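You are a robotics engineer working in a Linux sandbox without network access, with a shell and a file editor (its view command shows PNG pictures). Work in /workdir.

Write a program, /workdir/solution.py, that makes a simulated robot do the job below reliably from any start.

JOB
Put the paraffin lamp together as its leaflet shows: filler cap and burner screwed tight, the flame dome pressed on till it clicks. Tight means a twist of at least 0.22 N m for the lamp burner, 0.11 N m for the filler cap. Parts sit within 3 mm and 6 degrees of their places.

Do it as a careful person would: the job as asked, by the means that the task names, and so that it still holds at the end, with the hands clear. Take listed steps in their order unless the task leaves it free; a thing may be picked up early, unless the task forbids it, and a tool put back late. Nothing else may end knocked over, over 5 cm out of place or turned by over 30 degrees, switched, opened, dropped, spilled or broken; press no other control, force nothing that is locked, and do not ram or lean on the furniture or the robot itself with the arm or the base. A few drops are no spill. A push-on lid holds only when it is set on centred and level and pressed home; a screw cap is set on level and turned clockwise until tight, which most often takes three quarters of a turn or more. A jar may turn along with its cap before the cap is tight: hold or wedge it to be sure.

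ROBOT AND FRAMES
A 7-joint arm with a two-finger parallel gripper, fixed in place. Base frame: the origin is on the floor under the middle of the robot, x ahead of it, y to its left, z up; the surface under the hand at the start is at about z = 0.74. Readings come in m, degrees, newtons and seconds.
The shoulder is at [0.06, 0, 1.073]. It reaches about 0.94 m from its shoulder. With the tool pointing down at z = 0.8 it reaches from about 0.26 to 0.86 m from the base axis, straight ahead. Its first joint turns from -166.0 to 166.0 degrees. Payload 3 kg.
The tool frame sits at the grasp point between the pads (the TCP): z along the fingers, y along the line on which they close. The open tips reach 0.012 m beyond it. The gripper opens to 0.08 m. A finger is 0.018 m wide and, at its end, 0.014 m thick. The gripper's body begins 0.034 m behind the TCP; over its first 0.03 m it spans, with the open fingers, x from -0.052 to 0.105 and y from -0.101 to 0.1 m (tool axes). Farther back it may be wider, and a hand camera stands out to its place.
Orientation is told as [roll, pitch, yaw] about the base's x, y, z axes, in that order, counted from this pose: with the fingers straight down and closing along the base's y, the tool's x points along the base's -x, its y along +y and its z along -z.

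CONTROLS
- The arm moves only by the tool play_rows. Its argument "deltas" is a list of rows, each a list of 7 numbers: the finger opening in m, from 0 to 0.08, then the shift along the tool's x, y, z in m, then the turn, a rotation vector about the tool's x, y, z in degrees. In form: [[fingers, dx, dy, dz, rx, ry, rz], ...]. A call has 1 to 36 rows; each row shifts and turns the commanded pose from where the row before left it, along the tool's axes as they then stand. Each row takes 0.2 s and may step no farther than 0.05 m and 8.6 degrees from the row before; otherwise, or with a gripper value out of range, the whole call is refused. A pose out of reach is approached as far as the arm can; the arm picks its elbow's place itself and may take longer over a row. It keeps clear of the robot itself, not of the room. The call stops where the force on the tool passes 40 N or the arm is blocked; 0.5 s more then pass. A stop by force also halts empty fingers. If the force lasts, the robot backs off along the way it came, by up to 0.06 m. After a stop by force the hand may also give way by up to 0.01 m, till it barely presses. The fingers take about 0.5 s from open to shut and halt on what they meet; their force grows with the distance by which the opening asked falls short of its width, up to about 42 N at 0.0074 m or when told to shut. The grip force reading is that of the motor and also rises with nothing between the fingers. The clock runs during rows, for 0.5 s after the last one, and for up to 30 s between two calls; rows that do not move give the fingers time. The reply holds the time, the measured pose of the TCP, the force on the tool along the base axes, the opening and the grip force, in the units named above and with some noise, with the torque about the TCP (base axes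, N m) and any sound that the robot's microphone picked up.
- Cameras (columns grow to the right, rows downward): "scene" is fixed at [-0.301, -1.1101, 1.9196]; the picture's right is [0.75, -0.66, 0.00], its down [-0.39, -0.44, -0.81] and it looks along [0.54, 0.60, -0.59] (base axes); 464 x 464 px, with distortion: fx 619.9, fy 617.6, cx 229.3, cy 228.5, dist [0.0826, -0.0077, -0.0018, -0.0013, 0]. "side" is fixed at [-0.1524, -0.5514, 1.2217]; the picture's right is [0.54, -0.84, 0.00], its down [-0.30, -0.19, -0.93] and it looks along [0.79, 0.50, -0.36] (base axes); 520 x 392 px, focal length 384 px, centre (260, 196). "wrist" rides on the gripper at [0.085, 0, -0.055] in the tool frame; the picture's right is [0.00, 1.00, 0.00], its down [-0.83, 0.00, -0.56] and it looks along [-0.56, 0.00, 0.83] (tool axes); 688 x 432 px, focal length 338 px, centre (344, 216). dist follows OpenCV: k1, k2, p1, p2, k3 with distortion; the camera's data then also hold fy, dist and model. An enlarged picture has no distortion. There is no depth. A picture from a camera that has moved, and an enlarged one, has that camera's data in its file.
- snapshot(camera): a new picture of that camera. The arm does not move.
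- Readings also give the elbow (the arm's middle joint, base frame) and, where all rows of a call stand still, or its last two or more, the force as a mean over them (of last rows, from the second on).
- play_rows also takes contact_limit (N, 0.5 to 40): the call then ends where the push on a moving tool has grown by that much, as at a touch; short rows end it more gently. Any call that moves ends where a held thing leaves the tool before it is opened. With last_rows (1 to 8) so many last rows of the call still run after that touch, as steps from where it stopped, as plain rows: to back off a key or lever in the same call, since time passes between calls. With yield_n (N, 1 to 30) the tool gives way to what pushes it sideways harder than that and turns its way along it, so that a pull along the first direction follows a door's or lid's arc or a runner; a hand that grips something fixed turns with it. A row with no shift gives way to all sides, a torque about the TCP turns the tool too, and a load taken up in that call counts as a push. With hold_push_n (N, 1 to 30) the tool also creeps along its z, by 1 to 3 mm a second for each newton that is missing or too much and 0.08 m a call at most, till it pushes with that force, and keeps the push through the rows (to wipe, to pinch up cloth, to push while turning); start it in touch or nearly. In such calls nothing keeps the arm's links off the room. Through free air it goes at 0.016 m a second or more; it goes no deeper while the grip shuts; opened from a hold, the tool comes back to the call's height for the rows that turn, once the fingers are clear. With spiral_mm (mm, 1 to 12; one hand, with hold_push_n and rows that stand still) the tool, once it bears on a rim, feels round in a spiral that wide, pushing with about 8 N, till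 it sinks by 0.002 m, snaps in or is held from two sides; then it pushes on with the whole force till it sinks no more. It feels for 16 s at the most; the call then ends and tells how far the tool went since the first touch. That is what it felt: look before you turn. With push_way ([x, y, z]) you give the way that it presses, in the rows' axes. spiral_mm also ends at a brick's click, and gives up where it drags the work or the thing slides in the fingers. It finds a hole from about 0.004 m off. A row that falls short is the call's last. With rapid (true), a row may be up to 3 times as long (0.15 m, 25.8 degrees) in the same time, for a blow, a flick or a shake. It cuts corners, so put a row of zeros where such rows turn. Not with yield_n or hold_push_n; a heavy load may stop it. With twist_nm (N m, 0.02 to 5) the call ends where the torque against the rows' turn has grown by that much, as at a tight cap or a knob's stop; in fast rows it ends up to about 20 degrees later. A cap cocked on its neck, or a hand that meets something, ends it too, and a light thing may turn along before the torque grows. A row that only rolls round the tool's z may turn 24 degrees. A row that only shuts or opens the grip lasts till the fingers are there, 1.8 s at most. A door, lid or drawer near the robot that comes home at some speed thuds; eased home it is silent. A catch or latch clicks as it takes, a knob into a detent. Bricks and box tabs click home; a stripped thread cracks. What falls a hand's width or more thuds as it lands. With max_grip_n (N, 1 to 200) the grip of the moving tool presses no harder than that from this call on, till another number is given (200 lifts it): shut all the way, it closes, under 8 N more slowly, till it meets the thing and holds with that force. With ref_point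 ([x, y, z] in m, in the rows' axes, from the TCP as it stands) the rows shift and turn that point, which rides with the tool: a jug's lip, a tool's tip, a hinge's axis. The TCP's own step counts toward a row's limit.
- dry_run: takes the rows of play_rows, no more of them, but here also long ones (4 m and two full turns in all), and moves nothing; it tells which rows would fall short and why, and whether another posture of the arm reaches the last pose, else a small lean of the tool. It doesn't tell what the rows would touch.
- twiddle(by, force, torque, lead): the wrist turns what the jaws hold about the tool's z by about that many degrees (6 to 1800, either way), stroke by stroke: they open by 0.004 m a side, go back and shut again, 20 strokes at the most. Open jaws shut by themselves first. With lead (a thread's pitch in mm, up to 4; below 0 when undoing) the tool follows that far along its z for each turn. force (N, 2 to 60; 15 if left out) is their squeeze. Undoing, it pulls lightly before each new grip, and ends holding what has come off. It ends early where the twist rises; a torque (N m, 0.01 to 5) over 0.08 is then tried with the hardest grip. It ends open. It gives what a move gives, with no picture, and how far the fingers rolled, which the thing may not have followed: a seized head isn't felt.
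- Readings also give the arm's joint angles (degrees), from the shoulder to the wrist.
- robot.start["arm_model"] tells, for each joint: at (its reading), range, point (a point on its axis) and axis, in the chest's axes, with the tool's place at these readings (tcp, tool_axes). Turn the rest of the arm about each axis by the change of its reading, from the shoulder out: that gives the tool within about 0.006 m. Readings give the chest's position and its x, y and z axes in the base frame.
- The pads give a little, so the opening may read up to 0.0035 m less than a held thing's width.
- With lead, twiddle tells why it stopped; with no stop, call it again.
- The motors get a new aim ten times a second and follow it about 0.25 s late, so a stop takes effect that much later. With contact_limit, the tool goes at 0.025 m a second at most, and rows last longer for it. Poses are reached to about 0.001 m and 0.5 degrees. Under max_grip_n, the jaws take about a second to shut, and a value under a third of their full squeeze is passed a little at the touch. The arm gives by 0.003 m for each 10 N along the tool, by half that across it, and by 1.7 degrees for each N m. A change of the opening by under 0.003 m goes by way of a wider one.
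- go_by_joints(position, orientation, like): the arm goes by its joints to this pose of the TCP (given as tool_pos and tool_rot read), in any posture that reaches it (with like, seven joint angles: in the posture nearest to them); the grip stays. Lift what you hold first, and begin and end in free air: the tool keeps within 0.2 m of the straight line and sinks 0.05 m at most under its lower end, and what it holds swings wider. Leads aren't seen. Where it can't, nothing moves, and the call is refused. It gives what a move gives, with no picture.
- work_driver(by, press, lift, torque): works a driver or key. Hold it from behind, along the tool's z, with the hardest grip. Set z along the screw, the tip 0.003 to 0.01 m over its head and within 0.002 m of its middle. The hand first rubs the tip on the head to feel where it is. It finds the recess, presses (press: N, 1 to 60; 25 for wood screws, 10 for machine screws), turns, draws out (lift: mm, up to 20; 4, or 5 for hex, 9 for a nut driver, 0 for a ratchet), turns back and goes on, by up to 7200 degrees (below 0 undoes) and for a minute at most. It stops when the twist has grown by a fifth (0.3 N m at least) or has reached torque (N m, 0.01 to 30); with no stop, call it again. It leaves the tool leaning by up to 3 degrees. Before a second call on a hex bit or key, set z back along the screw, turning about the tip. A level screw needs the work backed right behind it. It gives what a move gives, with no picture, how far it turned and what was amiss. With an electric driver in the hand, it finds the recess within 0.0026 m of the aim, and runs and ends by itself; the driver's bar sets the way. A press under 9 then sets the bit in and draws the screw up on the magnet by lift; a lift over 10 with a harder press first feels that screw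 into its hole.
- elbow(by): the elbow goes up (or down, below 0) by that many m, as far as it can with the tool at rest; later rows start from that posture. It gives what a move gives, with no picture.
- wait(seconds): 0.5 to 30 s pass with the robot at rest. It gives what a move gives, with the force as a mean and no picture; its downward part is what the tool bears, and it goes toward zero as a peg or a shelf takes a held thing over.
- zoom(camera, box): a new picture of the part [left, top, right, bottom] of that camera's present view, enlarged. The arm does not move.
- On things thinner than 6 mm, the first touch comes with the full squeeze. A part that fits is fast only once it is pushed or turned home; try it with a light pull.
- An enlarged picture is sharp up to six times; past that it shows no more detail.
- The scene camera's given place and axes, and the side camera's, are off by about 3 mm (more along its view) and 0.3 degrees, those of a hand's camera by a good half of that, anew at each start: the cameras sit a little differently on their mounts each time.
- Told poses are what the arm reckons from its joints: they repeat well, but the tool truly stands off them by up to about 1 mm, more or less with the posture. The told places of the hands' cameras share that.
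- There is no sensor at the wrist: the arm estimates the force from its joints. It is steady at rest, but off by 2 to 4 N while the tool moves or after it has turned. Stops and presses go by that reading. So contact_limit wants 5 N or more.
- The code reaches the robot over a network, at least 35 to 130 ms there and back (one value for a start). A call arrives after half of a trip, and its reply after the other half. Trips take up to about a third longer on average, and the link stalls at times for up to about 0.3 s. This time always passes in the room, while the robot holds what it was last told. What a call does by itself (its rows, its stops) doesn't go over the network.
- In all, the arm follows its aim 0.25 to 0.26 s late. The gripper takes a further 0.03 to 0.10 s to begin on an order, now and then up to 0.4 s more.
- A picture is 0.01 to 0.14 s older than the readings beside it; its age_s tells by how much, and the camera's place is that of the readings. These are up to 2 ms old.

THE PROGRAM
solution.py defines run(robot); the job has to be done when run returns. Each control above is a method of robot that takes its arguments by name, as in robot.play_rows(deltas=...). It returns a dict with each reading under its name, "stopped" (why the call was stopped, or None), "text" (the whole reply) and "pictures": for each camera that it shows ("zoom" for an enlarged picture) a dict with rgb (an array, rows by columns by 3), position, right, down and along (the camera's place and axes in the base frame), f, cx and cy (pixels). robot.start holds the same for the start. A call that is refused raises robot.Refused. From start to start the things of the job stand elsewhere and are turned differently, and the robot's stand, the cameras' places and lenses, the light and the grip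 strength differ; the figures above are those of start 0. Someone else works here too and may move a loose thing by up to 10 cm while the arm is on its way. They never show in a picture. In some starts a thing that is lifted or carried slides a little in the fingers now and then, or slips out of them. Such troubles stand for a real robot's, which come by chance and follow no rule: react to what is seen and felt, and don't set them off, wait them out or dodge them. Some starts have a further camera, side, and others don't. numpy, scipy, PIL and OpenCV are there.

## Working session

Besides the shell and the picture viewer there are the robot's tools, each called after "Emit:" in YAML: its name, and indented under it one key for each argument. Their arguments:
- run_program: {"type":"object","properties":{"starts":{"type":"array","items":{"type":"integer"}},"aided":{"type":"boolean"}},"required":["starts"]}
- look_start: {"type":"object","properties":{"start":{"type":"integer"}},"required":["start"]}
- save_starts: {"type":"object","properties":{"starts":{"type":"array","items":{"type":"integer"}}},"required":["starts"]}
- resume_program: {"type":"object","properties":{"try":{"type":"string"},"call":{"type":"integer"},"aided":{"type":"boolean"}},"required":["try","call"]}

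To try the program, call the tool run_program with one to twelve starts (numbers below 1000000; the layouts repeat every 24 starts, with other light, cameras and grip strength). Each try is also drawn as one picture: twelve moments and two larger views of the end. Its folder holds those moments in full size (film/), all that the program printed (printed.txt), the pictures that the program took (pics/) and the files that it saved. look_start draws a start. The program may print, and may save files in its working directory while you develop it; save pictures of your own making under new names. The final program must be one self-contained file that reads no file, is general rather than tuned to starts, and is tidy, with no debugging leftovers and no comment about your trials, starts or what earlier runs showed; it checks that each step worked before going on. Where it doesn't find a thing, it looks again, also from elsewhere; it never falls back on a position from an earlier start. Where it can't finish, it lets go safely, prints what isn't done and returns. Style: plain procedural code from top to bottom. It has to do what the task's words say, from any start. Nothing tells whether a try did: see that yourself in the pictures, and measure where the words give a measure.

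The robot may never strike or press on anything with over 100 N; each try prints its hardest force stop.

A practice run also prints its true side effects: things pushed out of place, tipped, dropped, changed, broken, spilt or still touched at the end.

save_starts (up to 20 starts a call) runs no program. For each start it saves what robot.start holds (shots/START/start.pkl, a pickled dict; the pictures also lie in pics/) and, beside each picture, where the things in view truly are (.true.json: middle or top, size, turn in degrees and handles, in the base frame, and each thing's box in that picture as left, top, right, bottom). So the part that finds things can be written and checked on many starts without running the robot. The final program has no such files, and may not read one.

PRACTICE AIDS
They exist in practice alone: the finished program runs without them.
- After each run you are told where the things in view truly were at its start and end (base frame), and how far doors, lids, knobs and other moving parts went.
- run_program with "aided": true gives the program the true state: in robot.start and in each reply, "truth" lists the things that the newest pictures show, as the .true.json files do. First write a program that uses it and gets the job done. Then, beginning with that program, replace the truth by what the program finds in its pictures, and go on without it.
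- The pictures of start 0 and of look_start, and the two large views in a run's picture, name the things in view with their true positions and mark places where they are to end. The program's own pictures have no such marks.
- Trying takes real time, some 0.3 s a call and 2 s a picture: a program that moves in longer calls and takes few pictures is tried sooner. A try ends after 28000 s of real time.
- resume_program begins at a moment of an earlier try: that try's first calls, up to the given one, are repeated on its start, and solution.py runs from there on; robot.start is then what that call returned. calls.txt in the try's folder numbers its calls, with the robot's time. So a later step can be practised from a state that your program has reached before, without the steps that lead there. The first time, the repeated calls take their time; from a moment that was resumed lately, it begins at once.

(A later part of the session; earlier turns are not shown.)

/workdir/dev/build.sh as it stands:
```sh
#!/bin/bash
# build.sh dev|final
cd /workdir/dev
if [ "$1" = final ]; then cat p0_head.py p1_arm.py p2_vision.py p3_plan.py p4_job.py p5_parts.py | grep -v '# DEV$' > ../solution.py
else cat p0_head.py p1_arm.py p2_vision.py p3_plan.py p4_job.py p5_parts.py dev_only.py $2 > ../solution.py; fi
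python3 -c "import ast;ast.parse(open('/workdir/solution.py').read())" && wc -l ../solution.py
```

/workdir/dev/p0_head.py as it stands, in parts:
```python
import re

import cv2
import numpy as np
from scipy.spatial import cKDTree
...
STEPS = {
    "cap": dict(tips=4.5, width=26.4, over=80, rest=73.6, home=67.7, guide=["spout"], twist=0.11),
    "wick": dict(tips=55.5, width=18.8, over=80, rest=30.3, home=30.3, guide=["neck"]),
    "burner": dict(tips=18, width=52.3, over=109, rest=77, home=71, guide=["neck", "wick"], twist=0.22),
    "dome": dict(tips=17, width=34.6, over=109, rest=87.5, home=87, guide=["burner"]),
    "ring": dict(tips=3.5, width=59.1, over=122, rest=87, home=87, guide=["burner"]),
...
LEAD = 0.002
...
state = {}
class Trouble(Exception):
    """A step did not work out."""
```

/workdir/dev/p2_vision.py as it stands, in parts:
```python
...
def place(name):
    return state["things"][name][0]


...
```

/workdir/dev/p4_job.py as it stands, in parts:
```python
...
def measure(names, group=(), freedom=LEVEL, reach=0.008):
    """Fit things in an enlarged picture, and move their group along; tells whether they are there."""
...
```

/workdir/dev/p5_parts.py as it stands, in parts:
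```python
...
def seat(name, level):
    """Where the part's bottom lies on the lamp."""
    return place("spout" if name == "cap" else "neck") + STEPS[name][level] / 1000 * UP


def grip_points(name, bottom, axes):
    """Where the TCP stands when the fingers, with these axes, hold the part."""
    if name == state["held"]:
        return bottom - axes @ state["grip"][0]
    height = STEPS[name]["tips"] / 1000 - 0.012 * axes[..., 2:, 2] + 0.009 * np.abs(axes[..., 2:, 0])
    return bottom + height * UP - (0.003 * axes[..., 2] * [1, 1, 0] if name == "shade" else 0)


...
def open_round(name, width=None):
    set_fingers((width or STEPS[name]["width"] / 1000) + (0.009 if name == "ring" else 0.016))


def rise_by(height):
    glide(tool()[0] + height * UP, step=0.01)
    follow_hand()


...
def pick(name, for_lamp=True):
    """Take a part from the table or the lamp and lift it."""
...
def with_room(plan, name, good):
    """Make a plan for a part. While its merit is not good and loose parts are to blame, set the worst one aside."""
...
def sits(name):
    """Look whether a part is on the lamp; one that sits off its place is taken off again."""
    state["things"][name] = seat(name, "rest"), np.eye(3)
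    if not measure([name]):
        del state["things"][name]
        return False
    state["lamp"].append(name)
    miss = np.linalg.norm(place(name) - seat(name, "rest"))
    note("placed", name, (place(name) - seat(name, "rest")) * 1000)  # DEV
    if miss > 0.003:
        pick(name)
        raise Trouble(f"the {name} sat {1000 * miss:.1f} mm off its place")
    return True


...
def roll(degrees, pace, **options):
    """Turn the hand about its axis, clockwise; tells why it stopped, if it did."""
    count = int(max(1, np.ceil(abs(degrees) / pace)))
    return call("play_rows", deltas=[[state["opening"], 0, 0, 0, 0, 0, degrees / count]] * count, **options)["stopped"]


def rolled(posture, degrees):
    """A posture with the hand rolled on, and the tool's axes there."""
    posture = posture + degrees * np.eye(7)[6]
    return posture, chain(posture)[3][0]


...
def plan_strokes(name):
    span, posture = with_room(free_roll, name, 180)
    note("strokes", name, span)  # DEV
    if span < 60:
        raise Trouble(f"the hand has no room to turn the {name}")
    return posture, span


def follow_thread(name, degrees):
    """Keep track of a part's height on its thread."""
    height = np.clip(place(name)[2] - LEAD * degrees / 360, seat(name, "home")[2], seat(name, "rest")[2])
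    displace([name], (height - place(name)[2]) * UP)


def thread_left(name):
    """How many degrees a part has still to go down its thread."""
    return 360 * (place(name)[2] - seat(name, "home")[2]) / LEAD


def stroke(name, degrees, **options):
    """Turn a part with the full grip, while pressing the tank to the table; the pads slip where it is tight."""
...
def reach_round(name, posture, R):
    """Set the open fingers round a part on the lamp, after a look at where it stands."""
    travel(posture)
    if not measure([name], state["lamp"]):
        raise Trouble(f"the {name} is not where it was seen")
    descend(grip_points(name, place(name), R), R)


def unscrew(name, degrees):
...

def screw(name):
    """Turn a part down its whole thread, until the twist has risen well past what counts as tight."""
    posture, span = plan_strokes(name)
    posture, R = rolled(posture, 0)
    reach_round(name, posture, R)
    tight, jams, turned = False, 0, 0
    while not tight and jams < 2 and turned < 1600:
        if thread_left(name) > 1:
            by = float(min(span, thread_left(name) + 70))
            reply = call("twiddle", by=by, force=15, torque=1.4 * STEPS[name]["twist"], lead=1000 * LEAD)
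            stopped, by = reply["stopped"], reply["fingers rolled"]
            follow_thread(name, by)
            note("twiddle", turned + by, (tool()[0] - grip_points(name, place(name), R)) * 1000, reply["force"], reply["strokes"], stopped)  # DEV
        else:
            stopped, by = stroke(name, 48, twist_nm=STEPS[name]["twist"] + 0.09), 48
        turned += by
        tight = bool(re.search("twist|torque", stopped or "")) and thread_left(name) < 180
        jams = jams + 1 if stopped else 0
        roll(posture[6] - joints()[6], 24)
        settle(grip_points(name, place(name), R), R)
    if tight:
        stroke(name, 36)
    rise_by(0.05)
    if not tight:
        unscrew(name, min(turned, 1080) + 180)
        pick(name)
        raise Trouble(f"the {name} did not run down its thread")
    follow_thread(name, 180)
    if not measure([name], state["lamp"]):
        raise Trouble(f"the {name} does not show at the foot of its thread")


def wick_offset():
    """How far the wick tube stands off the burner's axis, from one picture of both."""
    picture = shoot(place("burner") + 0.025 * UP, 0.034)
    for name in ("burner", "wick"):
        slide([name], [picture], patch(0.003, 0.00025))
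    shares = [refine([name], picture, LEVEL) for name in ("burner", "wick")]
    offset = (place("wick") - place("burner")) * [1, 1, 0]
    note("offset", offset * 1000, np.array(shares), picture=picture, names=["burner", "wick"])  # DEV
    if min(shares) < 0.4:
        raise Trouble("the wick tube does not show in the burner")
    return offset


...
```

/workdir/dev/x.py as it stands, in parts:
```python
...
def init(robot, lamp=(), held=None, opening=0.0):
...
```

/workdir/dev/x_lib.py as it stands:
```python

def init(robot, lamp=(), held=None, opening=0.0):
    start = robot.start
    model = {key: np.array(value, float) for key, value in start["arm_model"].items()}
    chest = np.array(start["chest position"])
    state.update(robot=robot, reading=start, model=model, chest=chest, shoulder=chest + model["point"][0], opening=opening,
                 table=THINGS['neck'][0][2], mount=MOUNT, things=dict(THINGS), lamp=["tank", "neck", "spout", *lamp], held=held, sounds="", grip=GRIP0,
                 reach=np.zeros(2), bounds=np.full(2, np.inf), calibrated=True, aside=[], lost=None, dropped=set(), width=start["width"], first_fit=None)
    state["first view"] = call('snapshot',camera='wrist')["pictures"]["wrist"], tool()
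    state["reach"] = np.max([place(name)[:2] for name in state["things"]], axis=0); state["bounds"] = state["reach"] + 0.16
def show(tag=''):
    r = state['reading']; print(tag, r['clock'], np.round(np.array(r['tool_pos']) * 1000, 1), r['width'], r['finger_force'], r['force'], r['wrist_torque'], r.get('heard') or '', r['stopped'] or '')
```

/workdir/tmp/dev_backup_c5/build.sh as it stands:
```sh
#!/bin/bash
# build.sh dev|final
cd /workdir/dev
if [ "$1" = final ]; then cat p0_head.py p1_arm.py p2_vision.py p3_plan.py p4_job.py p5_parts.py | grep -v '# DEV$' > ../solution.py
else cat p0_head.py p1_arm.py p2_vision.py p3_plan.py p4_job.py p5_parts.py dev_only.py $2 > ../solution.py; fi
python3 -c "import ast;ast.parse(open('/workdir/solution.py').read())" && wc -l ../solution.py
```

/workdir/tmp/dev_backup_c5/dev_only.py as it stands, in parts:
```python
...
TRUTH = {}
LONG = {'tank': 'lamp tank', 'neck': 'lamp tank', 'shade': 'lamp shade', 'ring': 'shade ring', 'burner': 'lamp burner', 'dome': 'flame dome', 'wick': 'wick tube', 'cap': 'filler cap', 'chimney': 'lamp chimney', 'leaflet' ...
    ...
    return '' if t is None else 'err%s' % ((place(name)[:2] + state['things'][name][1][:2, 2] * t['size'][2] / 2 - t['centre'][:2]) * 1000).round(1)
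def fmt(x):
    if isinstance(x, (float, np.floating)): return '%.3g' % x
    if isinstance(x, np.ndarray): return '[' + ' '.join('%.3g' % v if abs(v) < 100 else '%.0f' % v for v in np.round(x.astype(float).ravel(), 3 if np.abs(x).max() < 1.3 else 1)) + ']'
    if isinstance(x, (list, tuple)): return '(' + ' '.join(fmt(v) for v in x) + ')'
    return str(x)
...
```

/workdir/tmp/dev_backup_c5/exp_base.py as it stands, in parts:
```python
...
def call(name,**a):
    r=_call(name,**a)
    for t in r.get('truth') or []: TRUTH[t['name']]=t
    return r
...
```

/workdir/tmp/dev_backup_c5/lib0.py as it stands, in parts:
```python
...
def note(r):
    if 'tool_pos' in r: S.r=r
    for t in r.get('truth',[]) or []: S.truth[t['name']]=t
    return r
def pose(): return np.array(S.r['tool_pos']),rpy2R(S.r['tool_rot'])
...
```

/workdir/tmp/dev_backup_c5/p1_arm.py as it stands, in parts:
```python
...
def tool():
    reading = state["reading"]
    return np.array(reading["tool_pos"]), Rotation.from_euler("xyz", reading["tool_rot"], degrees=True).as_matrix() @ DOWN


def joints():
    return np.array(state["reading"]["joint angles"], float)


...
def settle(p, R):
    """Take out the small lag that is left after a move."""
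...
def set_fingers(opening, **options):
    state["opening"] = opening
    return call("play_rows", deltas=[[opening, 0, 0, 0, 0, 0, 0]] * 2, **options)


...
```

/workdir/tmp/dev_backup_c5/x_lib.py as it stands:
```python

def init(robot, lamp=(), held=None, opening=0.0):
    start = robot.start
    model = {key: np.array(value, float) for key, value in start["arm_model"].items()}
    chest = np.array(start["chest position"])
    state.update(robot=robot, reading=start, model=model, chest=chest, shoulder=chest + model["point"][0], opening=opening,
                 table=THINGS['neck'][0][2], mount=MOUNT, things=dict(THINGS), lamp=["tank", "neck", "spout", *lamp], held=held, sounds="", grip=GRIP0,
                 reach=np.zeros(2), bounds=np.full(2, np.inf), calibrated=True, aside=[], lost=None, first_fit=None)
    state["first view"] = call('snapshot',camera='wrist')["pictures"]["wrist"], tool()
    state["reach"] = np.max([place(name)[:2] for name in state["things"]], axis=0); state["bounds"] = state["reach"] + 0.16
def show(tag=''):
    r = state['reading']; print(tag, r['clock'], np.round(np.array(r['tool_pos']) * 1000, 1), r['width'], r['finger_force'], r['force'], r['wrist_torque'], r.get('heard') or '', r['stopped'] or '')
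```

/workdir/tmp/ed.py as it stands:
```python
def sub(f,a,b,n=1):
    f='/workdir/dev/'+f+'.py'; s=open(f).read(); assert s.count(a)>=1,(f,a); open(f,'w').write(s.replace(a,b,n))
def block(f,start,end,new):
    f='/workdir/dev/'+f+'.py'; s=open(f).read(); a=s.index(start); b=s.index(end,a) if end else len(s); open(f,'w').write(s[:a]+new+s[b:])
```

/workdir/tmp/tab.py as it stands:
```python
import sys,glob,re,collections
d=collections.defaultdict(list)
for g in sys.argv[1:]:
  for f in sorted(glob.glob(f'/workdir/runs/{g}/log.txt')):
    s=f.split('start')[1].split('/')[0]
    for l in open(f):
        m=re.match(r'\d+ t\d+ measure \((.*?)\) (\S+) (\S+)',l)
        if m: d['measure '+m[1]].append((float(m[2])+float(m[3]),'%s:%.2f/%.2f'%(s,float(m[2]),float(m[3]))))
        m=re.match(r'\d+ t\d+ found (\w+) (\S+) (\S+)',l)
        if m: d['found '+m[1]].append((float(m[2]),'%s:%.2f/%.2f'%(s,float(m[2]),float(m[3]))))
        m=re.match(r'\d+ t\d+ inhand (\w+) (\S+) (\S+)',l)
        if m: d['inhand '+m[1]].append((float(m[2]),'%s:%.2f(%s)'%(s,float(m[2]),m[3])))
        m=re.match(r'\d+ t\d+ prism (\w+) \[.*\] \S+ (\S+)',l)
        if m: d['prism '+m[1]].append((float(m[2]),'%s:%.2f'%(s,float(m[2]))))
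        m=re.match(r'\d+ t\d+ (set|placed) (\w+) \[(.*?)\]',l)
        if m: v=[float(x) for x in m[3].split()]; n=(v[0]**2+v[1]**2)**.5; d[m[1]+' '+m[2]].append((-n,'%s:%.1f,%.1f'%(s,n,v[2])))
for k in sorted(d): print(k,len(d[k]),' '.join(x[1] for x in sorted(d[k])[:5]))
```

```bash
cd /workdir; ls runs | tail -3; cut -c1-190 runs/038_start10/log.txt | tail -32
```

```text
037_start8
037_start9
038_start10
4 t448 strokes burner 240
4 t448 travel 0.003 [0.034 0.025] (0 30 6)
7 t452 measure (burner) 0.645 0.654 [-0.101 -0.096 0] err[ 0.3 -1. ] fit01
13 t459 lower [-0.941 0.233 0.636] (-0.3 -0.2 3)
20 t467 STOP play_rows stopped in row 7: the torque grew by the amount asked; the commanded pose is now the measured one
20 t467 firm (0.02 -0.07 0.38) (-0.6 0.9 1.6) 21.9 stopped in row 7: the torque grew by the amount asked; the commanded pose is now the measured one
31 t479 firm (0.05 0.12 -0.04) (-1.9 3.8 4.1) 21.9 None
42 t491 firm (-0.18 -0.02 0.25) (2.2 3.9 2.2) 22.4 None
53 t501 STOP play_rows stopped in row 4: the torque grew by the amount asked; the commanded pose is now the measured one
53 t501 firm (0.1 -0.23 -0.07) (-0.7 0.5 0.7) 21.1 stopped in row 4: the torque grew by the amount asked; the commanded pose is now the measured one
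64 t511 STOP play_rows stopped in row 3: the torque grew by the amount asked; the commanded pose is now the measured one
64 t511 firm (0.2 -0.16 -0.24) (-2.2 0.1 -1.1) 21.4 stopped in row 3: the torque grew by the amount asked; the commanded pose is now the measured one
75 t522 STOP play_rows stopped in row 5: the torque grew by the amount asked; the commanded pose is now the measured one
75 t522 firm (-0.2 0.08 -0.27) (0.1 1 0.9) 20.4 stopped in row 5: the torque grew by the amount asked; the commanded pose is now the measured one
86 t532 STOP play_rows stopped in row 2: the torque grew by the amount asked; the commanded pose is now the measured one
86 t532 firm (-0.1 -0.09 0.15) (1.2 -0.3 1.1) 21.5 stopped in row 2: the torque grew by the amount asked; the commanded pose is now the measured one
96 t542 strokes cap 240
96 t542 travel 0.003 [0.03 0.017] (0 128 6)
100 t549 measure (cap) 0.503 0.757 [1.09 -0.803 0] err[-0.4 -0.5] fit02
106 t556 lower [0.168 0.207 -0.297] (0.1 -0.9 1.6)
110 t564 STOP play_rows stopped in row 27: the force on the tool passed its limit at 40 N (the readings are from after the stop); the 
110 t564 firm (0.64 -0.13 -0.05) (0.5 -3.1 2.1) 21.7 stopped in row 27: the force on the tool passed its limit at 40 N (the readings are from after the stop); the commanded pose is now the m
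115 t570 strokes cap 240
115 t570 travel 0.003 [0.009 0.008] (0 42 6)
118 t574 measure (cap) 0.527 0.735 [-4.3 4.4 0] err[-0.6 -1.1] fit03
120 t576 STOP play_rows stopped in row 1: the force on the tool passed its limit at 43 N (the readings are from after the stop); the c
123 t580 STOP play_rows stopped in row 1: the force on the tool passed its limit at 48 N (the readings are from after the stop); the c
125 t582 lower [3.6 -1.7 29.3] (-2.1 -1.7 4.1)
```

View /workdir/runs/038_start10/film.png

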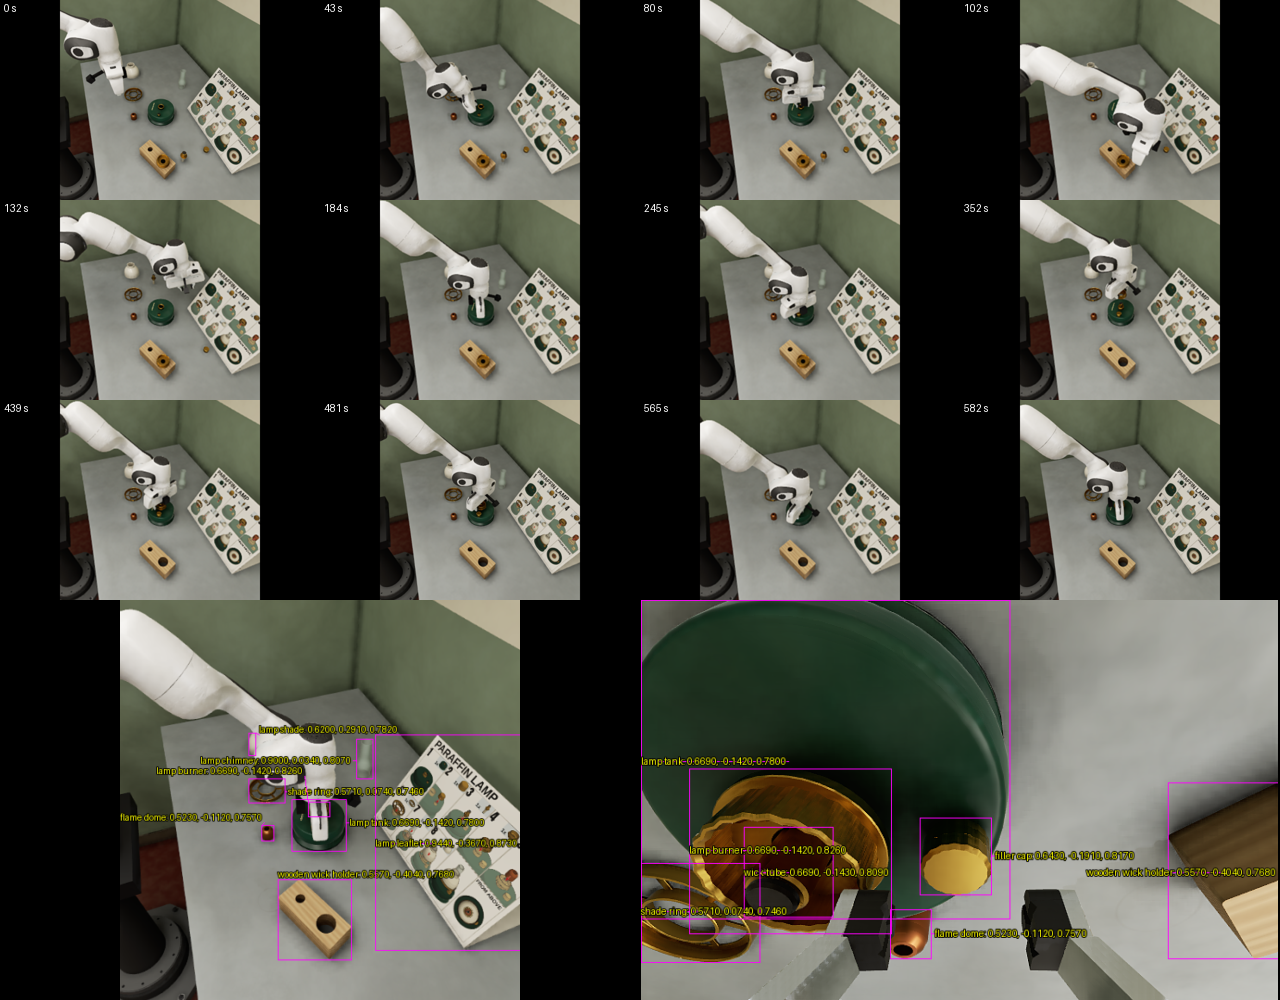

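```bash
cd /workdir
cd tmp; python3 - <<'E'
from ed import *
block('p5_parts','def screw(name)','def wick_offset','''def screw(name):
    """Turn a part down its whole thread, until the twist has risen well past what counts as tight.

    If the run down ends without that rise, the twist is tried in short strokes; two in a row must meet it."""
    posture, span = plan_strokes(name)
    posture, R = rolled(posture, 0)
    reach_round(name, posture, R)
    twist, stops, turned = STEPS[name]["twist"], 0, 0
    while stops < 2 and turned < 1600:
        if thread_left(name) > 1:
            by = float(min(span, thread_left(name) + 70))
            reply = call("twiddle", by=by, force=15, torque=1.4 * twist, lead=1000 * LEAD)
            stopped, by = reply["stopped"], reply["fingers rolled"]
            follow_thread(name, by)
            stops += "twist" in str(stopped) and thread_left(name) < 180
            note("twiddle", turned + by, (tool()[0] - grip_points(name, place(name), R)) * 1000, reply["force"], reply["strokes"], stopped)  # DEV
        else:
            stopped, by = stroke(name, 48, twist_nm=twist + 0.09), 48
        stops, turned = stops + 1 if stopped else 0, turned + by
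        roll(posture[6] - joints()[6], 24)
        settle(grip_points(name, place(name), R), R)
    if stops < 2 or thread_left(name) >= 180:
        rise_by(0.05)
        unscrew(name, min(turned, 1080) + 180)
        pick(name)
        raise Trouble(f"the {name} did not run down its thread")
    stroke(name, 36)
    rise_by(0.05)
    follow_thread(name, 180)
    if not measure([name], state["lamp"]):
        raise Trouble(f"the {name} does not show at the foot of its thread")
    note("yaw", name, yaw_on_tank(name))  # DEV


''')
sub('p5_parts','''    note("placed", name, (place(name) - seat(name, "rest")) * 1000)  # DEV''','''    note("placed", name, (place(name) - seat(name, "rest")) * 1000, yaw_on_tank(name))  # DEV''')
sub('p0_head','import re\n\nimport cv2\n','import cv2\n')
sub('dev_only','def fmt(x)','''def yaw_on_tank(name):
    if LONG[name] not in TRUTH: return ''
    return (TRUTH[LONG[name]]['yaw'] - TRUTH['lamp tank']['yaw']) % 360, TRUTH['lamp tank']['yaw']
def fmt(x)''')
E
cd ..; dev/build.sh dev
```

```text
1504 ../solution.py
```

Emit:
run_program:
  starts: [0,4,5,6,10,9]
  aided: true

```text
start 0: the program ran to its end; ended at 662 s after 422 calls; force stops 0; side effects: none; picture: runs/039_start0/film.png
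truly, at the start (base frame, m): lamp tank middle [0.835, 0.095, 0.78], turned -95.0 degrees; wick tube middle [0.695, -0.204, 0.78], turned 178.0 degrees; shade ring middle [0.558, -0.034, 0.746], turned -96.0 degrees; lamp chimney middle [0.911, -0.101, 0.807], turned 113.0 degrees; lamp shade middle [0.598, 0.313, 0.782], turned -147.0 degrees; filler cap middle [0.67, -0.47, 0.749], turned 44.0 degrees; lamp burner middle [0.534, -0.3, 0.799], turned -62.0 degrees; flame dome middle [0.67, -0.13, 0.757], turned -54.0 degrees; wooden wick holder middle [0.515, -0.265, 0.768], turned -62.0 degrees
truly, at the end (base frame, m): lamp tank middle [0.834, 0.094, 0.78], turned -96.0 degrees; wick tube middle [0.835, 0.094, 0.809], turned -163.0 degrees; shade ring middle [0.834, 0.094, 0.833], turned -87.0 degrees; lamp chimney middle [0.833, 0.094, 0.894], turned 123.0 degrees; lamp shade middle [0.835, 0.093, 0.871], turned -177.0 degrees; filler cap middle [0.829, 0.039, 0.816], turned 85.0 degrees; lamp burner middle [0.834, 0.094, 0.826], turned -34.0 degrees; flame dome middle [0.834, 0.094, 0.844], turned -33.0 degrees
The lamp is put together.

start 4: the program ran to its end; ended at 755 s after 517 calls; force stops 0; side effects: none; picture: runs/039_start4/film.png
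truly, at the start (base frame, m): lamp tank middle [0.718, -0.301, 0.78], turned 86.0 degrees; wick tube middle [0.753, -0.51, 0.78], turned -23.0 degrees; shade ring middle [0.49, -0.133, 0.746], turned -84.0 degrees; lamp chimney middle [0.676, -0.167, 0.807], turned -77.0 degrees; lamp shade middle [0.796, 0.061, 0.782], turned 71.0 degrees; filler cap middle [0.657, -0.514, 0.749], turned -15.0 degrees; lamp burner middle [0.476, -0.447, 0.799], turned -113.0 degrees; flame dome middle [0.832, -0.128, 0.757], turned 13.0 degrees; wooden wick holder middle [0.491, -0.41, 0.768], turned -113.0 degrees
truly, at the end (base frame, m): lamp tank middle [0.718, -0.3, 0.78], turned 83.0 degrees; wick tube middle [0.719, -0.301, 0.809], turned -16.0 degrees; shade ring middle [0.718, -0.3, 0.833], turned -94.0 degrees; lamp chimney middle [0.718, -0.301, 0.894], turned -88.0 degrees; lamp shade middle [0.718, -0.3, 0.871], turned 41.0 degrees; filler cap middle [0.725, -0.246, 0.816], turned -168.0 degrees; lamp burner middle [0.718, -0.3, 0.826], turned -109.0 degrees; flame dome middle [0.718, -0.3, 0.844], turned 4.0 degrees
The lamp is put together.

start 5: the program ran to its end; ended at 801 s after 554 calls; force stops 0; side effects: none; picture: runs/039_start5/film.png
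truly, at the start (base frame, m): lamp tank middle [0.673, 0.029, 0.78], turned 1.0 degrees; wick tube middle [0.57, -0.257, 0.78], turned 51.0 degrees; shade ring middle [0.472, 0.142, 0.746], turned 143.0 degrees; lamp chimney middle [0.686, 0.182, 0.807], turned 99.0 degrees; lamp shade middle [0.739, 0.387, 0.782], turned -171.0 degrees; filler cap middle [0.6, -0.091, 0.749], turned -82.0 degrees; lamp burner middle [0.687, -0.285, 0.799], turned -84.0 degrees; flame dome middle [0.53, -0.1, 0.757], turned 71.0 degrees
truly, at the end (base frame, m): lamp tank middle [0.672, 0.03, 0.78], turned -4.0 degrees; wick tube middle [0.672, 0.03, 0.809], turned 77.0 degrees; shade ring middle [0.672, 0.031, 0.833], turned 123.0 degrees; lamp chimney middle [0.672, 0.031, 0.894], turned 89.0 degrees; lamp shade middle [0.673, 0.03, 0.871], turned 159.0 degrees; filler cap middle [0.727, 0.026, 0.816], turned -77.0 degrees; lamp burner middle [0.672, 0.03, 0.826], turned -84.0 degrees; flame dome middle [0.672, 0.03, 0.844], turned 80.0 degrees
burner: the fingers missed the burner
The lamp is put together.

start 6: the program ran to its end; ended at 846 s after 586 calls; force stops 0; side effects: none; picture: runs/039_start6/film.png
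truly, at the start (base frame, m): lamp tank middle [0.622, -0.017, 0.78], turned -141.0 degrees; wick tube middle [0.766, -0.348, 0.78], turned 71.0 degrees; shade ring middle [0.579, 0.233, 0.746], turned -174.0 degrees; lamp chimney middle [0.885, 0.025, 0.807], turned -153.0 degrees; lamp shade middle [0.768, 0.207, 0.782], turned -19.0 degrees; filler cap middle [0.587, -0.175, 0.749], turned 106.0 degrees; lamp burner middle [0.683, -0.353, 0.799], turned -89.0 degrees; flame dome middle [0.915, -0.061, 0.757], turned 153.0 degrees
truly, at the end (base frame, m): lamp tank middle [0.619, -0.017, 0.78], turned -151.0 degrees; wick tube middle [0.619, -0.018, 0.809], turned 81.0 degrees; shade ring middle [0.62, -0.017, 0.833], turned 156.0 degrees; lamp chimney middle [0.62, -0.017, 0.894], turned -154.0 degrees; lamp shade middle [0.62, -0.017, 0.871], turned -28.0 degrees; filler cap middle [0.571, -0.044, 0.816], turned 105.0 degrees; lamp burner middle [0.619, -0.017, 0.826], turned -86.0 degrees; flame dome middle [0.619, -0.017, 0.844], turned 133.0 degrees
The lamp is put together.

start 10: the program ran to its end; ended at 837 s after 539 calls; force stops 0; side effects: none; picture: runs/039_start10/film.png
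truly, at the start (base frame, m): lamp tank middle [0.677, -0.148, 0.78], turned -123.0 degrees; wick tube middle [0.674, -0.445, 0.78], turned 63.0 degrees; shade ring middle [0.571, 0.074, 0.746], turned -73.0 degrees; lamp chimney middle [0.9, 0.034, 0.807], turned -64.0 degrees; lamp shade middle [0.62, 0.291, 0.782], turned -42.0 degrees; filler cap middle [0.806, -0.438, 0.749], turned -2.0 degrees; lamp burner middle [0.574, -0.44, 0.799], turned -66.0 degrees; flame dome middle [0.523, -0.112, 0.757], turned 172.0 degrees; wooden wick holder middle [0.557, -0.404, 0.768], turned -66.0 degrees
truly, at the end (base frame, m): lamp tank middle [0.676, -0.149, 0.78], turned -126.0 degrees; wick tube middle [0.676, -0.15, 0.809], turned 77.0 degrees; shade ring middle [0.677, -0.15, 0.833], turned -93.0 degrees; lamp chimney middle [0.676, -0.149, 0.894], turned -85.0 degrees; lamp shade middle [0.678, -0.15, 0.871], turned -82.0 degrees; filler cap middle [0.643, -0.194, 0.816], turned -165.0 degrees; lamp burner middle [0.676, -0.149, 0.826], turned -68.0 degrees; flame dome middle [0.676, -0.149, 0.844], turned 172.0 degrees
The lamp is put together.

start 9: the program ran to its end; ended at 791 s after 544 calls; force stops 0; side effects: none; picture: runs/039_start9/film.png
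truly, at the start (base frame, m): lamp tank middle [0.756, -0.202, 0.78], turned 180.0 degrees; wick tube middle [0.779, -0.515, 0.78], turned 150.0 degrees; shade ring middle [0.485, -0.077, 0.746], turned -64.0 degrees; lamp chimney middle [0.786, 0.007, 0.807], turned -170.0 degrees; lamp shade middle [0.833, 0.154, 0.782], turned 63.0 degrees; filler cap middle [0.855, -0.03, 0.749], turned 116.0 degrees; lamp burner middle [0.656, -0.427, 0.799], turned -101.0 degrees; flame dome middle [0.613, -0.189, 0.757], turned -8.0 degrees
truly, at the end (base frame, m): lamp tank middle [0.754, -0.201, 0.78], turned 176.0 degrees; wick tube middle [0.754, -0.201, 0.809], turned 167.0 degrees; shade ring middle [0.754, -0.2, 0.833], turned -73.0 degrees; lamp chimney middle [0.754, -0.201, 0.894], turned 169.0 degrees; lamp shade middle [0.755, -0.2, 0.871], turned 53.0 degrees; filler cap middle [0.699, -0.198, 0.816], turned 102.0 degrees; lamp burner middle [0.754, -0.201, 0.826], turned -100.0 degrees; flame dome middle [0.754, -0.201, 0.844], turned -8.0 degrees
The lamp is put together.
```

```bash
cd /workdir; for d in runs/039_start*; do echo $d $(grep -h "placed \(cap\|burner\)\| yaw " $d/log.txt | sed 's/\[.*\]//' | cut -d' ' -f3- | tr '\n' ';'); echo "    " $(grep -h " offset\| put down\|HEARD\|pressed\|spiral" $d/log.txt | cut -d' ' -f3-6 | tr '\n' ';'); echo "    " $(grep -h "twiddle.*twist\|firm.*stopped" $d/log.txt | cut -d' ' -f3-4 | tr '\n' ';'); done; grep -B6 TROUBLE runs/039_start5/log.txt | cut -c1-160; python3 tmp/tab.py '039*' | grep "^found\|^inhand\|^measure\|placed"
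```

```text
runs/039_start0 placed cap (181 -95);yaw cap (181 -94);placed burner (77 -94);yaw burner (62 -96);
     offset [-0.028 0.189 -0];HEARD snap play_rows;
     twiddle 1.07e+03;twiddle 1.11e+03;
runs/039_start10 placed cap (321 -123);yaw cap (322 -123);placed burner (73 -123);yaw burner (58 -124);yaw burner (58 -126);
     put down burner [0.743;offset [0.461 0.315 -0];offset [-0.299 -0.271 -0];HEARD snap play_rows;
     twiddle 1.07e+03;twiddle 1.11e+03;firm (0.28;firm (-0.14;
runs/039_start4 placed cap (108 86);yaw cap (109 86);placed burner (183 86);yaw burner (168 84);yaw burner (168 83);
     put down chimney [0.576;offset [-0.492 0.073 -0];offset [0.229 -0.122 -0];HEARD snap play_rows;
     twiddle 1.07e+03;twiddle 1.11e+03;twiddle 85;
runs/039_start5 placed cap (288 1);yaw cap (287 1);placed burner (296 1);yaw burner (280 0);yaw burner (280 -4);
     offset [-0.34 -0.47 -0];offset [-0.25 -0.14 -0];HEARD snap play_rows;pressed [0.7 -0.1 2.4];
     twiddle 1.07e+03;twiddle 1.12e+03;firm (-0.12;firm (-0.04;
runs/039_start6 placed cap (255 -141);yaw cap (256 -141);placed burner (82 -141);yaw burner (64 -145);yaw burner (64 -147);yaw burner (65 -151);
     offset [0.222 -0.5 -0];offset [-0.215 0.699 -0];offset [0.019 -0.285 -0];put down chimney [0.733;HEARD snap play_rows;
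     twiddle 1.07e+03;twiddle 1.1e+03;twiddle 84;twiddle 64;
runs/039_start9 placed cap (286 180);yaw cap (286 180);placed burner (98 180);yaw burner (83 178);yaw burner (84 176);
     put down chimney [0.624;offset [0.151 0.604 -0];offset [-0.198 -0.359 -0];HEARD snap play_rows;
     twiddle 1.09e+03;firm (-0.16;firm (0.01;twiddle 85;
158 t265 placed wick [1.5 0 0] (81 1)
159 t266 pick burner (1.48)
159 t266 travel 0.00244 [0.034 0.043] (0 24 6)
166 t275 measure (burner) 0.553 0.635 [0.014 -0.488 0] err[0. 0.] fit13
172 t282 lower [-0.314 -0.212 0.378] (0.7 1.1 0.9)
177 t287 grip burner 0.0582 27.1
177 t287 TROUBLE the fingers missed the burner
found burner 7 9:0.57/0.53 0:0.59/0.65 10:0.66/0.62 5:0.66/0.62 5:0.66/0.64
found cap 6 9:0.45/0.59 0:0.48/0.67 10:0.49/0.68 4:0.63/0.72 5:0.69/0.80
found chimney 7 0:0.34/0.50 9:0.38/0.44 10:0.41/0.48 6:0.43/0.50 5:0.48/0.38
found dome 7 0:0.52/0.70 9:0.60/0.67 10:0.67/0.76 5:0.69/0.75 6:0.69/0.65
found ring 7 0:0.74/0.55 5:0.76/0.63 5:0.76/0.67 10:0.77/0.53 9:0.78/0.67
found shade 7 0:0.68/0.39 9:0.69/0.38 5:0.79/0.41 10:0.79/0.41 5:0.79/0.40
found tank 7 0:0.59/0.33 5:0.65/0.38 9:0.66/0.37 5:0.71/0.38 10:0.71/0.40
found wick 6 0:0.38/0.59 9:0.42/0.60 10:0.49/0.60 4:0.56/0.58 6:0.57/0.60
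inhand burner 14 10:0.74(1) 10:0.74(1) 10:0.75(1) 0:0.77(30) 10:0.77(1)
inhand cap 12 0:0.89(1) 5:0.90(1) 5:0.91(1) 10:0.91(1) 6:0.91(1)
inhand chimney 18 9:0.60(1) 0:0.68(1) 4:0.69(1) 10:0.70(1) 9:0.70(1)
inhand dome 12 6:0.84(1) 6:0.86(1) 9:0.86(1) 9:0.88(1) 10:0.90(1)
inhand ring 12 5:0.63(1) 0:0.67(1) 0:0.69(1) 10:0.70(1) 9:0.71(1)
inhand shade 12 0:0.85(1) 6:0.89(1) 10:0.91(1) 0:0.92(1) 10:0.93(1)
inhand wick 12 10:0.62(1) 10:0.62(1) 0:0.66(1) 5:0.67(1) 9:0.67(1)
measure burner 56 4:0.40/0.51 9:0.51/0.57 5:0.54/0.56 5:0.54/0.56 9:0.48/0.62
measure burner ring 6 9:0.72/0.52 5:0.70/0.56 10:0.77/0.54 6:0.73/0.58 4:0.74/0.61
measure burner ring chimney 6 5:0.65/0.46 0:0.69/0.50 9:0.70/0.52 4:0.70/0.56 10:0.75/0.51
measure cap 24 10:0.44/0.58 9:0.45/0.65 0:0.50/0.62 10:0.48/0.66 10:0.49/0.66
measure chimney 15 9:0.48/0.49 0:0.51/0.67 0:0.54/0.64 10:0.57/0.63 4:0.54/0.68
measure dome 12 5:0.56/0.65 9:0.54/0.73 6:0.55/0.88 6:0.58/0.87 9:0.59/0.87
measure neck 6 5:0.45/0.54 10:0.54/0.61 9:0.54/0.62 0:0.58/0.62 4:0.56/0.71
measure neck wick 6 10:0.67/0.69 9:0.67/0.70 5:0.66/0.74 0:0.68/0.74 6:0.69/0.74
measure ring 12 9:0.70/0.38 5:0.70/0.45 9:0.72/0.48 0:0.74/0.47 4:0.77/0.51
measure shade 12 5:0.63/0.42 5:0.64/0.42 9:0.69/0.37 9:0.64/0.43 10:0.79/0.33
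measure spout 6 9:0.53/0.75 10:0.49/0.81 0:0.63/0.78 6:0.59/0.86 5:0.60/0.86
measure wick 49 9:0.58/0.59 9:0.52/0.68 5:0.52/0.70 5:0.52/0.69 5:0.52/0.70
placed burner 6 9:0.6,0.0 0:0.5,0.0 4:0.4,0.0 10:0.2,0.0 6:0.2,0.0
placed cap 6 6:0.7,0.0 0:0.7,0.0 9:0.6,0.0 4:0.3,0.0 10:0.3,0.0
placed chimney 6 10:1.4,0.0 0:0.8,0.0 9:0.8,0.0 4:0.6,0.0 6:0.5,0.0
placed dome 6 9:1.0,0.0 4:0.7,0.0 0:0.7,0.0 5:0.6,0.0 10:0.4,0.0
placed ring 6 5:0.5,0.0 9:0.5,0.0 0:0.4,0.0 4:0.4,0.0 10:0.2,0.0
placed shade 6 5:1.5,0.0 0:1.4,0.0 10:1.2,0.0 4:1.0,0.0 9:0.8,0.0
placed wick 6 5:1.5,0.0 6:1.3,0.0 10:1.2,0.0 9:1.0,0.0 0:0.9,0.0
```

```bash
cd /workdir; grep -n "twiddle\|measure (cap)" runs/039_start0/log.txt | head -9 | cut -c1-110; grep -n twiddle runs/039_start0/calls.txt | head -6
```

```text
30:45 t82 measure (cap) 0.581 0.853 [-0.056 0.737 0] err[-0.1 -2.3] fit01
39:73 t114 measure (cap) 0.498 0.619 [0.06 -0.682 0] err[ 0.4 -2.8] fit05
43:78 t125 measure (cap) 0.525 0.733 [-0.64 0.355 0] err[-0.3 -2.4] fit06
45:89 t145 twiddle 240 [0.2 1.4 0.6] (1.5 -0.7 0.2) 2 None
46:95 t160 twiddle 480 [-0.214 1.23 -0.457] (0.7 -1.6 -0.2) 2 None
47:101 t176 twiddle 720 [-0.3 1.3 -0.6] (2.4 -1.7 -0.2) 2 None
48:107 t191 twiddle 960 [-0.314 0.827 0.21] (0.1 -0.4 -1.6) 2 None
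49:113 t222 twiddle 1.07e+03 [0.386 0.127 -0.123] (0.5 0.4 0.2) 4 the twist at the wrist rose to the torque as
51:125 t237 measure (cap) 0.549 0.796 [0.341 -0.435 0] err[ 0.1 -2.9] fit07
89:89 144.9 s twiddle
95:95 160.4 s twiddle
101:101 175.7 s twiddle
107:107 191.0 s twiddle
113:113 222.2 s twiddle
217:217 368.5 s twiddle
```

```bash
cd /workdir; python3 dev/mkstate.py 039_start0/fit06; cat > dev/x1.py <<'E'
def rel(name):
    call('snapshot', camera='scene'); return yaw_on_tank(name)
def gauge(name, grips, deg):
    for g in grips:
        set_fingers(state['opening'], max_grip_n=g); out = []
        for k in range(2):
            set_fingers(0.0); f = state['reading']['finger_force']; roll(deg, 4); open_round(name); roll(-deg, 24); settle(grip_points(name, place(name), R0[0]), R0[0]); out.append((f, rel(name)))
        print(name, 'cw' if deg > 0 else 'ccw', g, out)
R0 = []
def run(robot):
    name = 'cap'
    init(robot, lamp=['cap'], opening=0.042)
    follow_thread(name, 1060); rise_by(.05)
    posture, span = plan_strokes(name); posture, R = rolled(posture, 60); R0.append(R); reach_round(name, posture, R); print(rel(name))
    gauge(name, (4, 4, 7, 10, 14, 20, 28), 45)
    gauge(name, (4, 7, 10, 14, 20, 28), -30)
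    rise_by(.05)
E
cat dev/x_state.py dev/x_lib.py dev/x1.py > dev/x.py; dev/build.sh dev x.py
```

```text
1536 ../solution.py
```

Emit:
resume_program:
  try: "039_start0"
  call: 112
  aided: true

```text
start 0: the program ran to its end; ended at 490 s after 248 calls; force stops 0; side effects: none; picture: runs/040_start0/film.png
truly, at the start (base frame, m): lamp tank middle [0.835, 0.095, 0.78], turned -95.0 degrees; wick tube middle [0.695, -0.204, 0.78], turned 178.0 degrees; shade ring middle [0.558, -0.034, 0.746], turned -96.0 degrees; lamp chimney middle [0.911, -0.101, 0.807], turned 113.0 degrees; lamp shade middle [0.598, 0.313, 0.782], turned -147.0 degrees; filler cap middle [0.67, -0.47, 0.749], turned 44.0 degrees; lamp burner middle [0.534, -0.3, 0.799], turned -62.0 degrees; flame dome middle [0.67, -0.13, 0.757], turned -54.0 degrees; wooden wick holder middle [0.515, -0.265, 0.768], turned -62.0 degrees
truly, at the end (base frame, m): lamp tank middle [0.836, 0.094, 0.78], turned -95.0 degrees; wick tube middle [0.695, -0.204, 0.78], turned 178.0 degrees; shade ring middle [0.558, -0.034, 0.746], turned -96.0 degrees; lamp chimney middle [0.911, -0.101, 0.807], turned 113.0 degrees; lamp shade middle [0.598, 0.313, 0.782], turned -147.0 degrees; filler cap middle [0.831, 0.04, 0.817], turned -152.0 degrees; lamp burner middle [0.534, -0.3, 0.799], turned -62.0 degrees; flame dome middle [0.67, -0.13, 0.757], turned -54.0 degrees; lamp leaflet middle [0.932, -0.383, 0.873], turned -103.0 degrees; wooden wick holder middle [0.515, -0.265, 0.768], turned -62.0 degrees
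(306.0, -95.0)
cap cw 4 [(5.0, (262.0, -95.0)), (5.3, (217.0, -95.0))]
cap cw 4 [(7.0, (198.0, -95.0)), (7.3, (196.0, -95.0))]
cap cw 7 [(5.8, (196.0, -95.0)), (7.6, (196.0, -95.0))]
cap cw 10 [(7.7, (196.0, -95.0)), (7.6, (195.0, -95.0))]
cap cw 14 [(11.7, (193.0, -95.0)), (11.6, (191.0, -95.0))]
cap cw 20 [(20.2, (181.0, -95.0)), (21.1, (181.0, -95.0))]
cap cw 28 [(25.1, (181.0, -95.0)), (24.7, (181.0, -95.0))]
cap ccw 4 [(5.7, (181.0, -95.0)), (7.3, (181.0, -95.0))]
cap ccw 7 [(7.6, (181.0, -95.0)), (10.4, (182.0, -95.0))]
cap ccw 10 [(8.2, (182.0, -95.0)), (7.8, (182.0, -95.0))]
cap ccw 14 [(12.6, (182.0, -95.0)), (12.0, (183.0, -95.0))]
cap ccw 20 [(20.4, (213.0, -95.0)), (19.9, (243.0, -95.0))]
cap ccw 28 [(24.8, (273.0, -95.0)), (24.5, (303.0, -95.0))]
```

```bash
cd /workdir; for s in 4 6 9 10; do echo == $s; grep -h " pick \|strokes\|put down" runs/039_start$s/log.txt | cut -d' ' -f3- | cut -c1-70 | tr '\n' ';' | cut -c1-900; echo; done; grep -A48 TROUBLE runs/039_start5/log.txt | grep "burner\|holder" | cut -c1-150; grep "cal \|holder" runs/039_start5/log.txt | cut -c1-170; grep -h "inhand burner" runs/03[79]*/log.txt | cut -d' ' -f5-9 | tr '\n' ';'
```

```text
== 4
pick cap (1.16 1.3);pick chimney (1.47);put down chimney [0.576 0.063 0.74] -0.0736 -0;strokes cap 240;pick wick (-inf -inf 1.12);pick burner (1.48);strokes burner 240;strokes burner 240;strokes burner 240;strokes burner 240;pick dome (1.32);pick ring (1.46);pick chimney (1.47);pick shade (0.91);

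== 6
pick cap (1.44);strokes cap 240;pick wick (1.28);pick burner (1.47);strokes burner 240;strokes burner 240;strokes burner 240;strokes burner 240;strokes burner 240;strokes burner 240;strokes burner 240;pick dome (-inf -inf -inf -inf -inf -inf -inf);pick dome (-inf -inf 0.94 0.85 0.11 -inf -inf);pick dome (-inf -inf 0.94 0.85 0.11 -inf -inf);pick dome (-inf -inf -inf -inf -inf -inf -inf);pick dome (-inf -inf -inf -inf -inf -inf -inf);pick chimney (-inf 1.34);put down chimney [0.733 -0.14 0.738] 15 0;pick dome (-inf -inf -inf 0.75 0.12 -inf -inf);pick ring (1.47);pick chimney (1.48);pick shade (0.92);

== 9
pick cap (-inf -inf -inf -inf -inf -inf -inf);pick cap (1.04 1.3);pick cap (1.04 1.3);pick cap (-inf -inf -inf -inf -inf -inf -inf);pick cap (-inf -inf -inf -inf -inf -inf -inf);pick cap (-inf -inf -inf -inf -inf -inf -inf);pick cap (-inf -inf -inf -inf -inf -inf -inf);pick cap (-inf -inf -inf -inf -inf -inf -inf);pick chimney (1.49);put down chimney [0.624 0.094 0.738] -0.0258 -0;pick cap (1.02 1.29);strokes cap 240;pick wick (-inf -inf -inf 0.82 0.62 -inf -inf);pick burner (1.47);strokes burner 240;strokes burner 240;strokes burner 240;strokes burner 240;pick dome (1.01 1.13);pick ring (1.44);pick chimney (1.47);pick shade (0.9);

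== 10
pick cap (-inf -inf 0.32 0.24 -inf -inf -inf);pick cap (-inf -inf 0.32 0.6 -inf -inf -inf);pick cap (-inf -inf 0.32 0.33 -inf -inf -inf);pick cap (-inf -inf 0.32 0.48 -inf -inf -inf);pick cap (-inf -inf 0.32 0.24 -inf -inf -inf);pick cap (-inf -inf 0.32 0.24 -inf -inf -inf);pick cap (-inf -inf 0.32 0.24 -inf -inf -inf);pick cap (-inf -inf 0.32 0.24 -inf -inf -inf);pick burner (1.49);put down burner [0.743 0.032 0.74] 0.188 0;pick cap (-inf -inf 0.32 0.49 -inf -inf -inf);pick cap (-inf -inf 0.32 0.6 -inf -inf -inf);strokes cap 240;pick wick (1.47);pick burner (1.48);strokes burner 240;strokes burner 240;strokes burner 240;strokes burner 240;pick dome (1.44);pick ring (1.48);pick chimney (-inf 1.16);pick shade (0.9);

177 t287 TROUBLE the fingers missed the burner
199 t317 prism holder [0.682 -0.244 0.738] 276 0.648
199 t317 found burner 0.659 0.622 err[0.5 0.5] 10 [0 0 1]
200 t328 pick burner (1.47)
206 t335 measure (burner) 0.577 0.652 [-0.396 -0.919 0] err[ 0.1 -0.4] fit14
217 t346 grip burner 0.0529 27
218 t346 inhand burner 0.828 1 [1.19 -0.325 -0.799] [-0.105 -0.079 -0] fit15
225 t356 inhand burner 0.811 1 [-0.23 -0.247 -1.2] [0.124 -0.017 0] fit16
231 t364 set burner [0.177 0.16 0.594] err[0.5 0.1]
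234 t367 measure (burner) 0.587 0.591 [0.009 -0.017 0] err[ 0.3 -0.1] fit18
234 t367 placed burner [0.009 -0.017 0] (296 1)
235 t369 strokes burner 240
237 t371 measure (burner) 0.585 0.616 [-0.008 0.005 0] err[ 0.3 -0.1] fit19
281 t470 measure (burner) 0.54 0.564 [-0.079 0.471 0] err[0.2 0.4] fit20
281 t470 yaw burner (280 0)
283 t472 strokes burner 240
286 t476 measure (burner) 0.588 0.645 [0.44 0.07 0] err[0.5 0.3] fit22
20 t24 prism holder [0.678 -0.244 0.74] 276 0.656
38 t65 cal [0.046 0.248 0.198 0.096 0.167 0.104 0.043] [0.856 -0.464 -0.617] [-0.295 0.287 -0.029] -2.08
199 t317 prism holder [0.682 -0.244 0.738] 276 0.648
0.772 1 [0.469 0.663 -0.469];0.78 1 [-0.18 0.338 -0.435];0.789 1 [0.987 0.066 -0.488];0.85 1 [0 -0.7 -1.4];0.753 1 [0.875 0.28 -0.547];0.811 1 [-0.149 0.061 -0.656];0.742 1 [0.026 -0.355 -0.184];0.828 1 [0.461 -0.248 -0.35];0.82 1 [0.395 0.649 -0.449];0.845 1 [-0.455 -0.172 -0.415];0.776 1 [0.529 -0.44 -0.661];0.77 30 [0.6 1 2.4];0.747 1 [0.723 0.438 -0.595];0.773 1 [-0.491 -0.354 -0.661];0.745 1 [0.897 0.552 -0.618];0.743 1 [1 0.179 -1.01];0.817 1 [0.47 -1 -0.562];0.859 1 [0.368 0.546 -0.521];0.828 1 [1.19 -0.325 -0.799];0.811 1 [-0.23 -0.247 -1.2];0.833 1 [0.567 0.187 -0.462];0.854 1 [-0.563 -0.532 -0.34];0.836 1 [1.17 0.592 -1.07];0.848 1 [-0.2 0.715 -0.353];
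```

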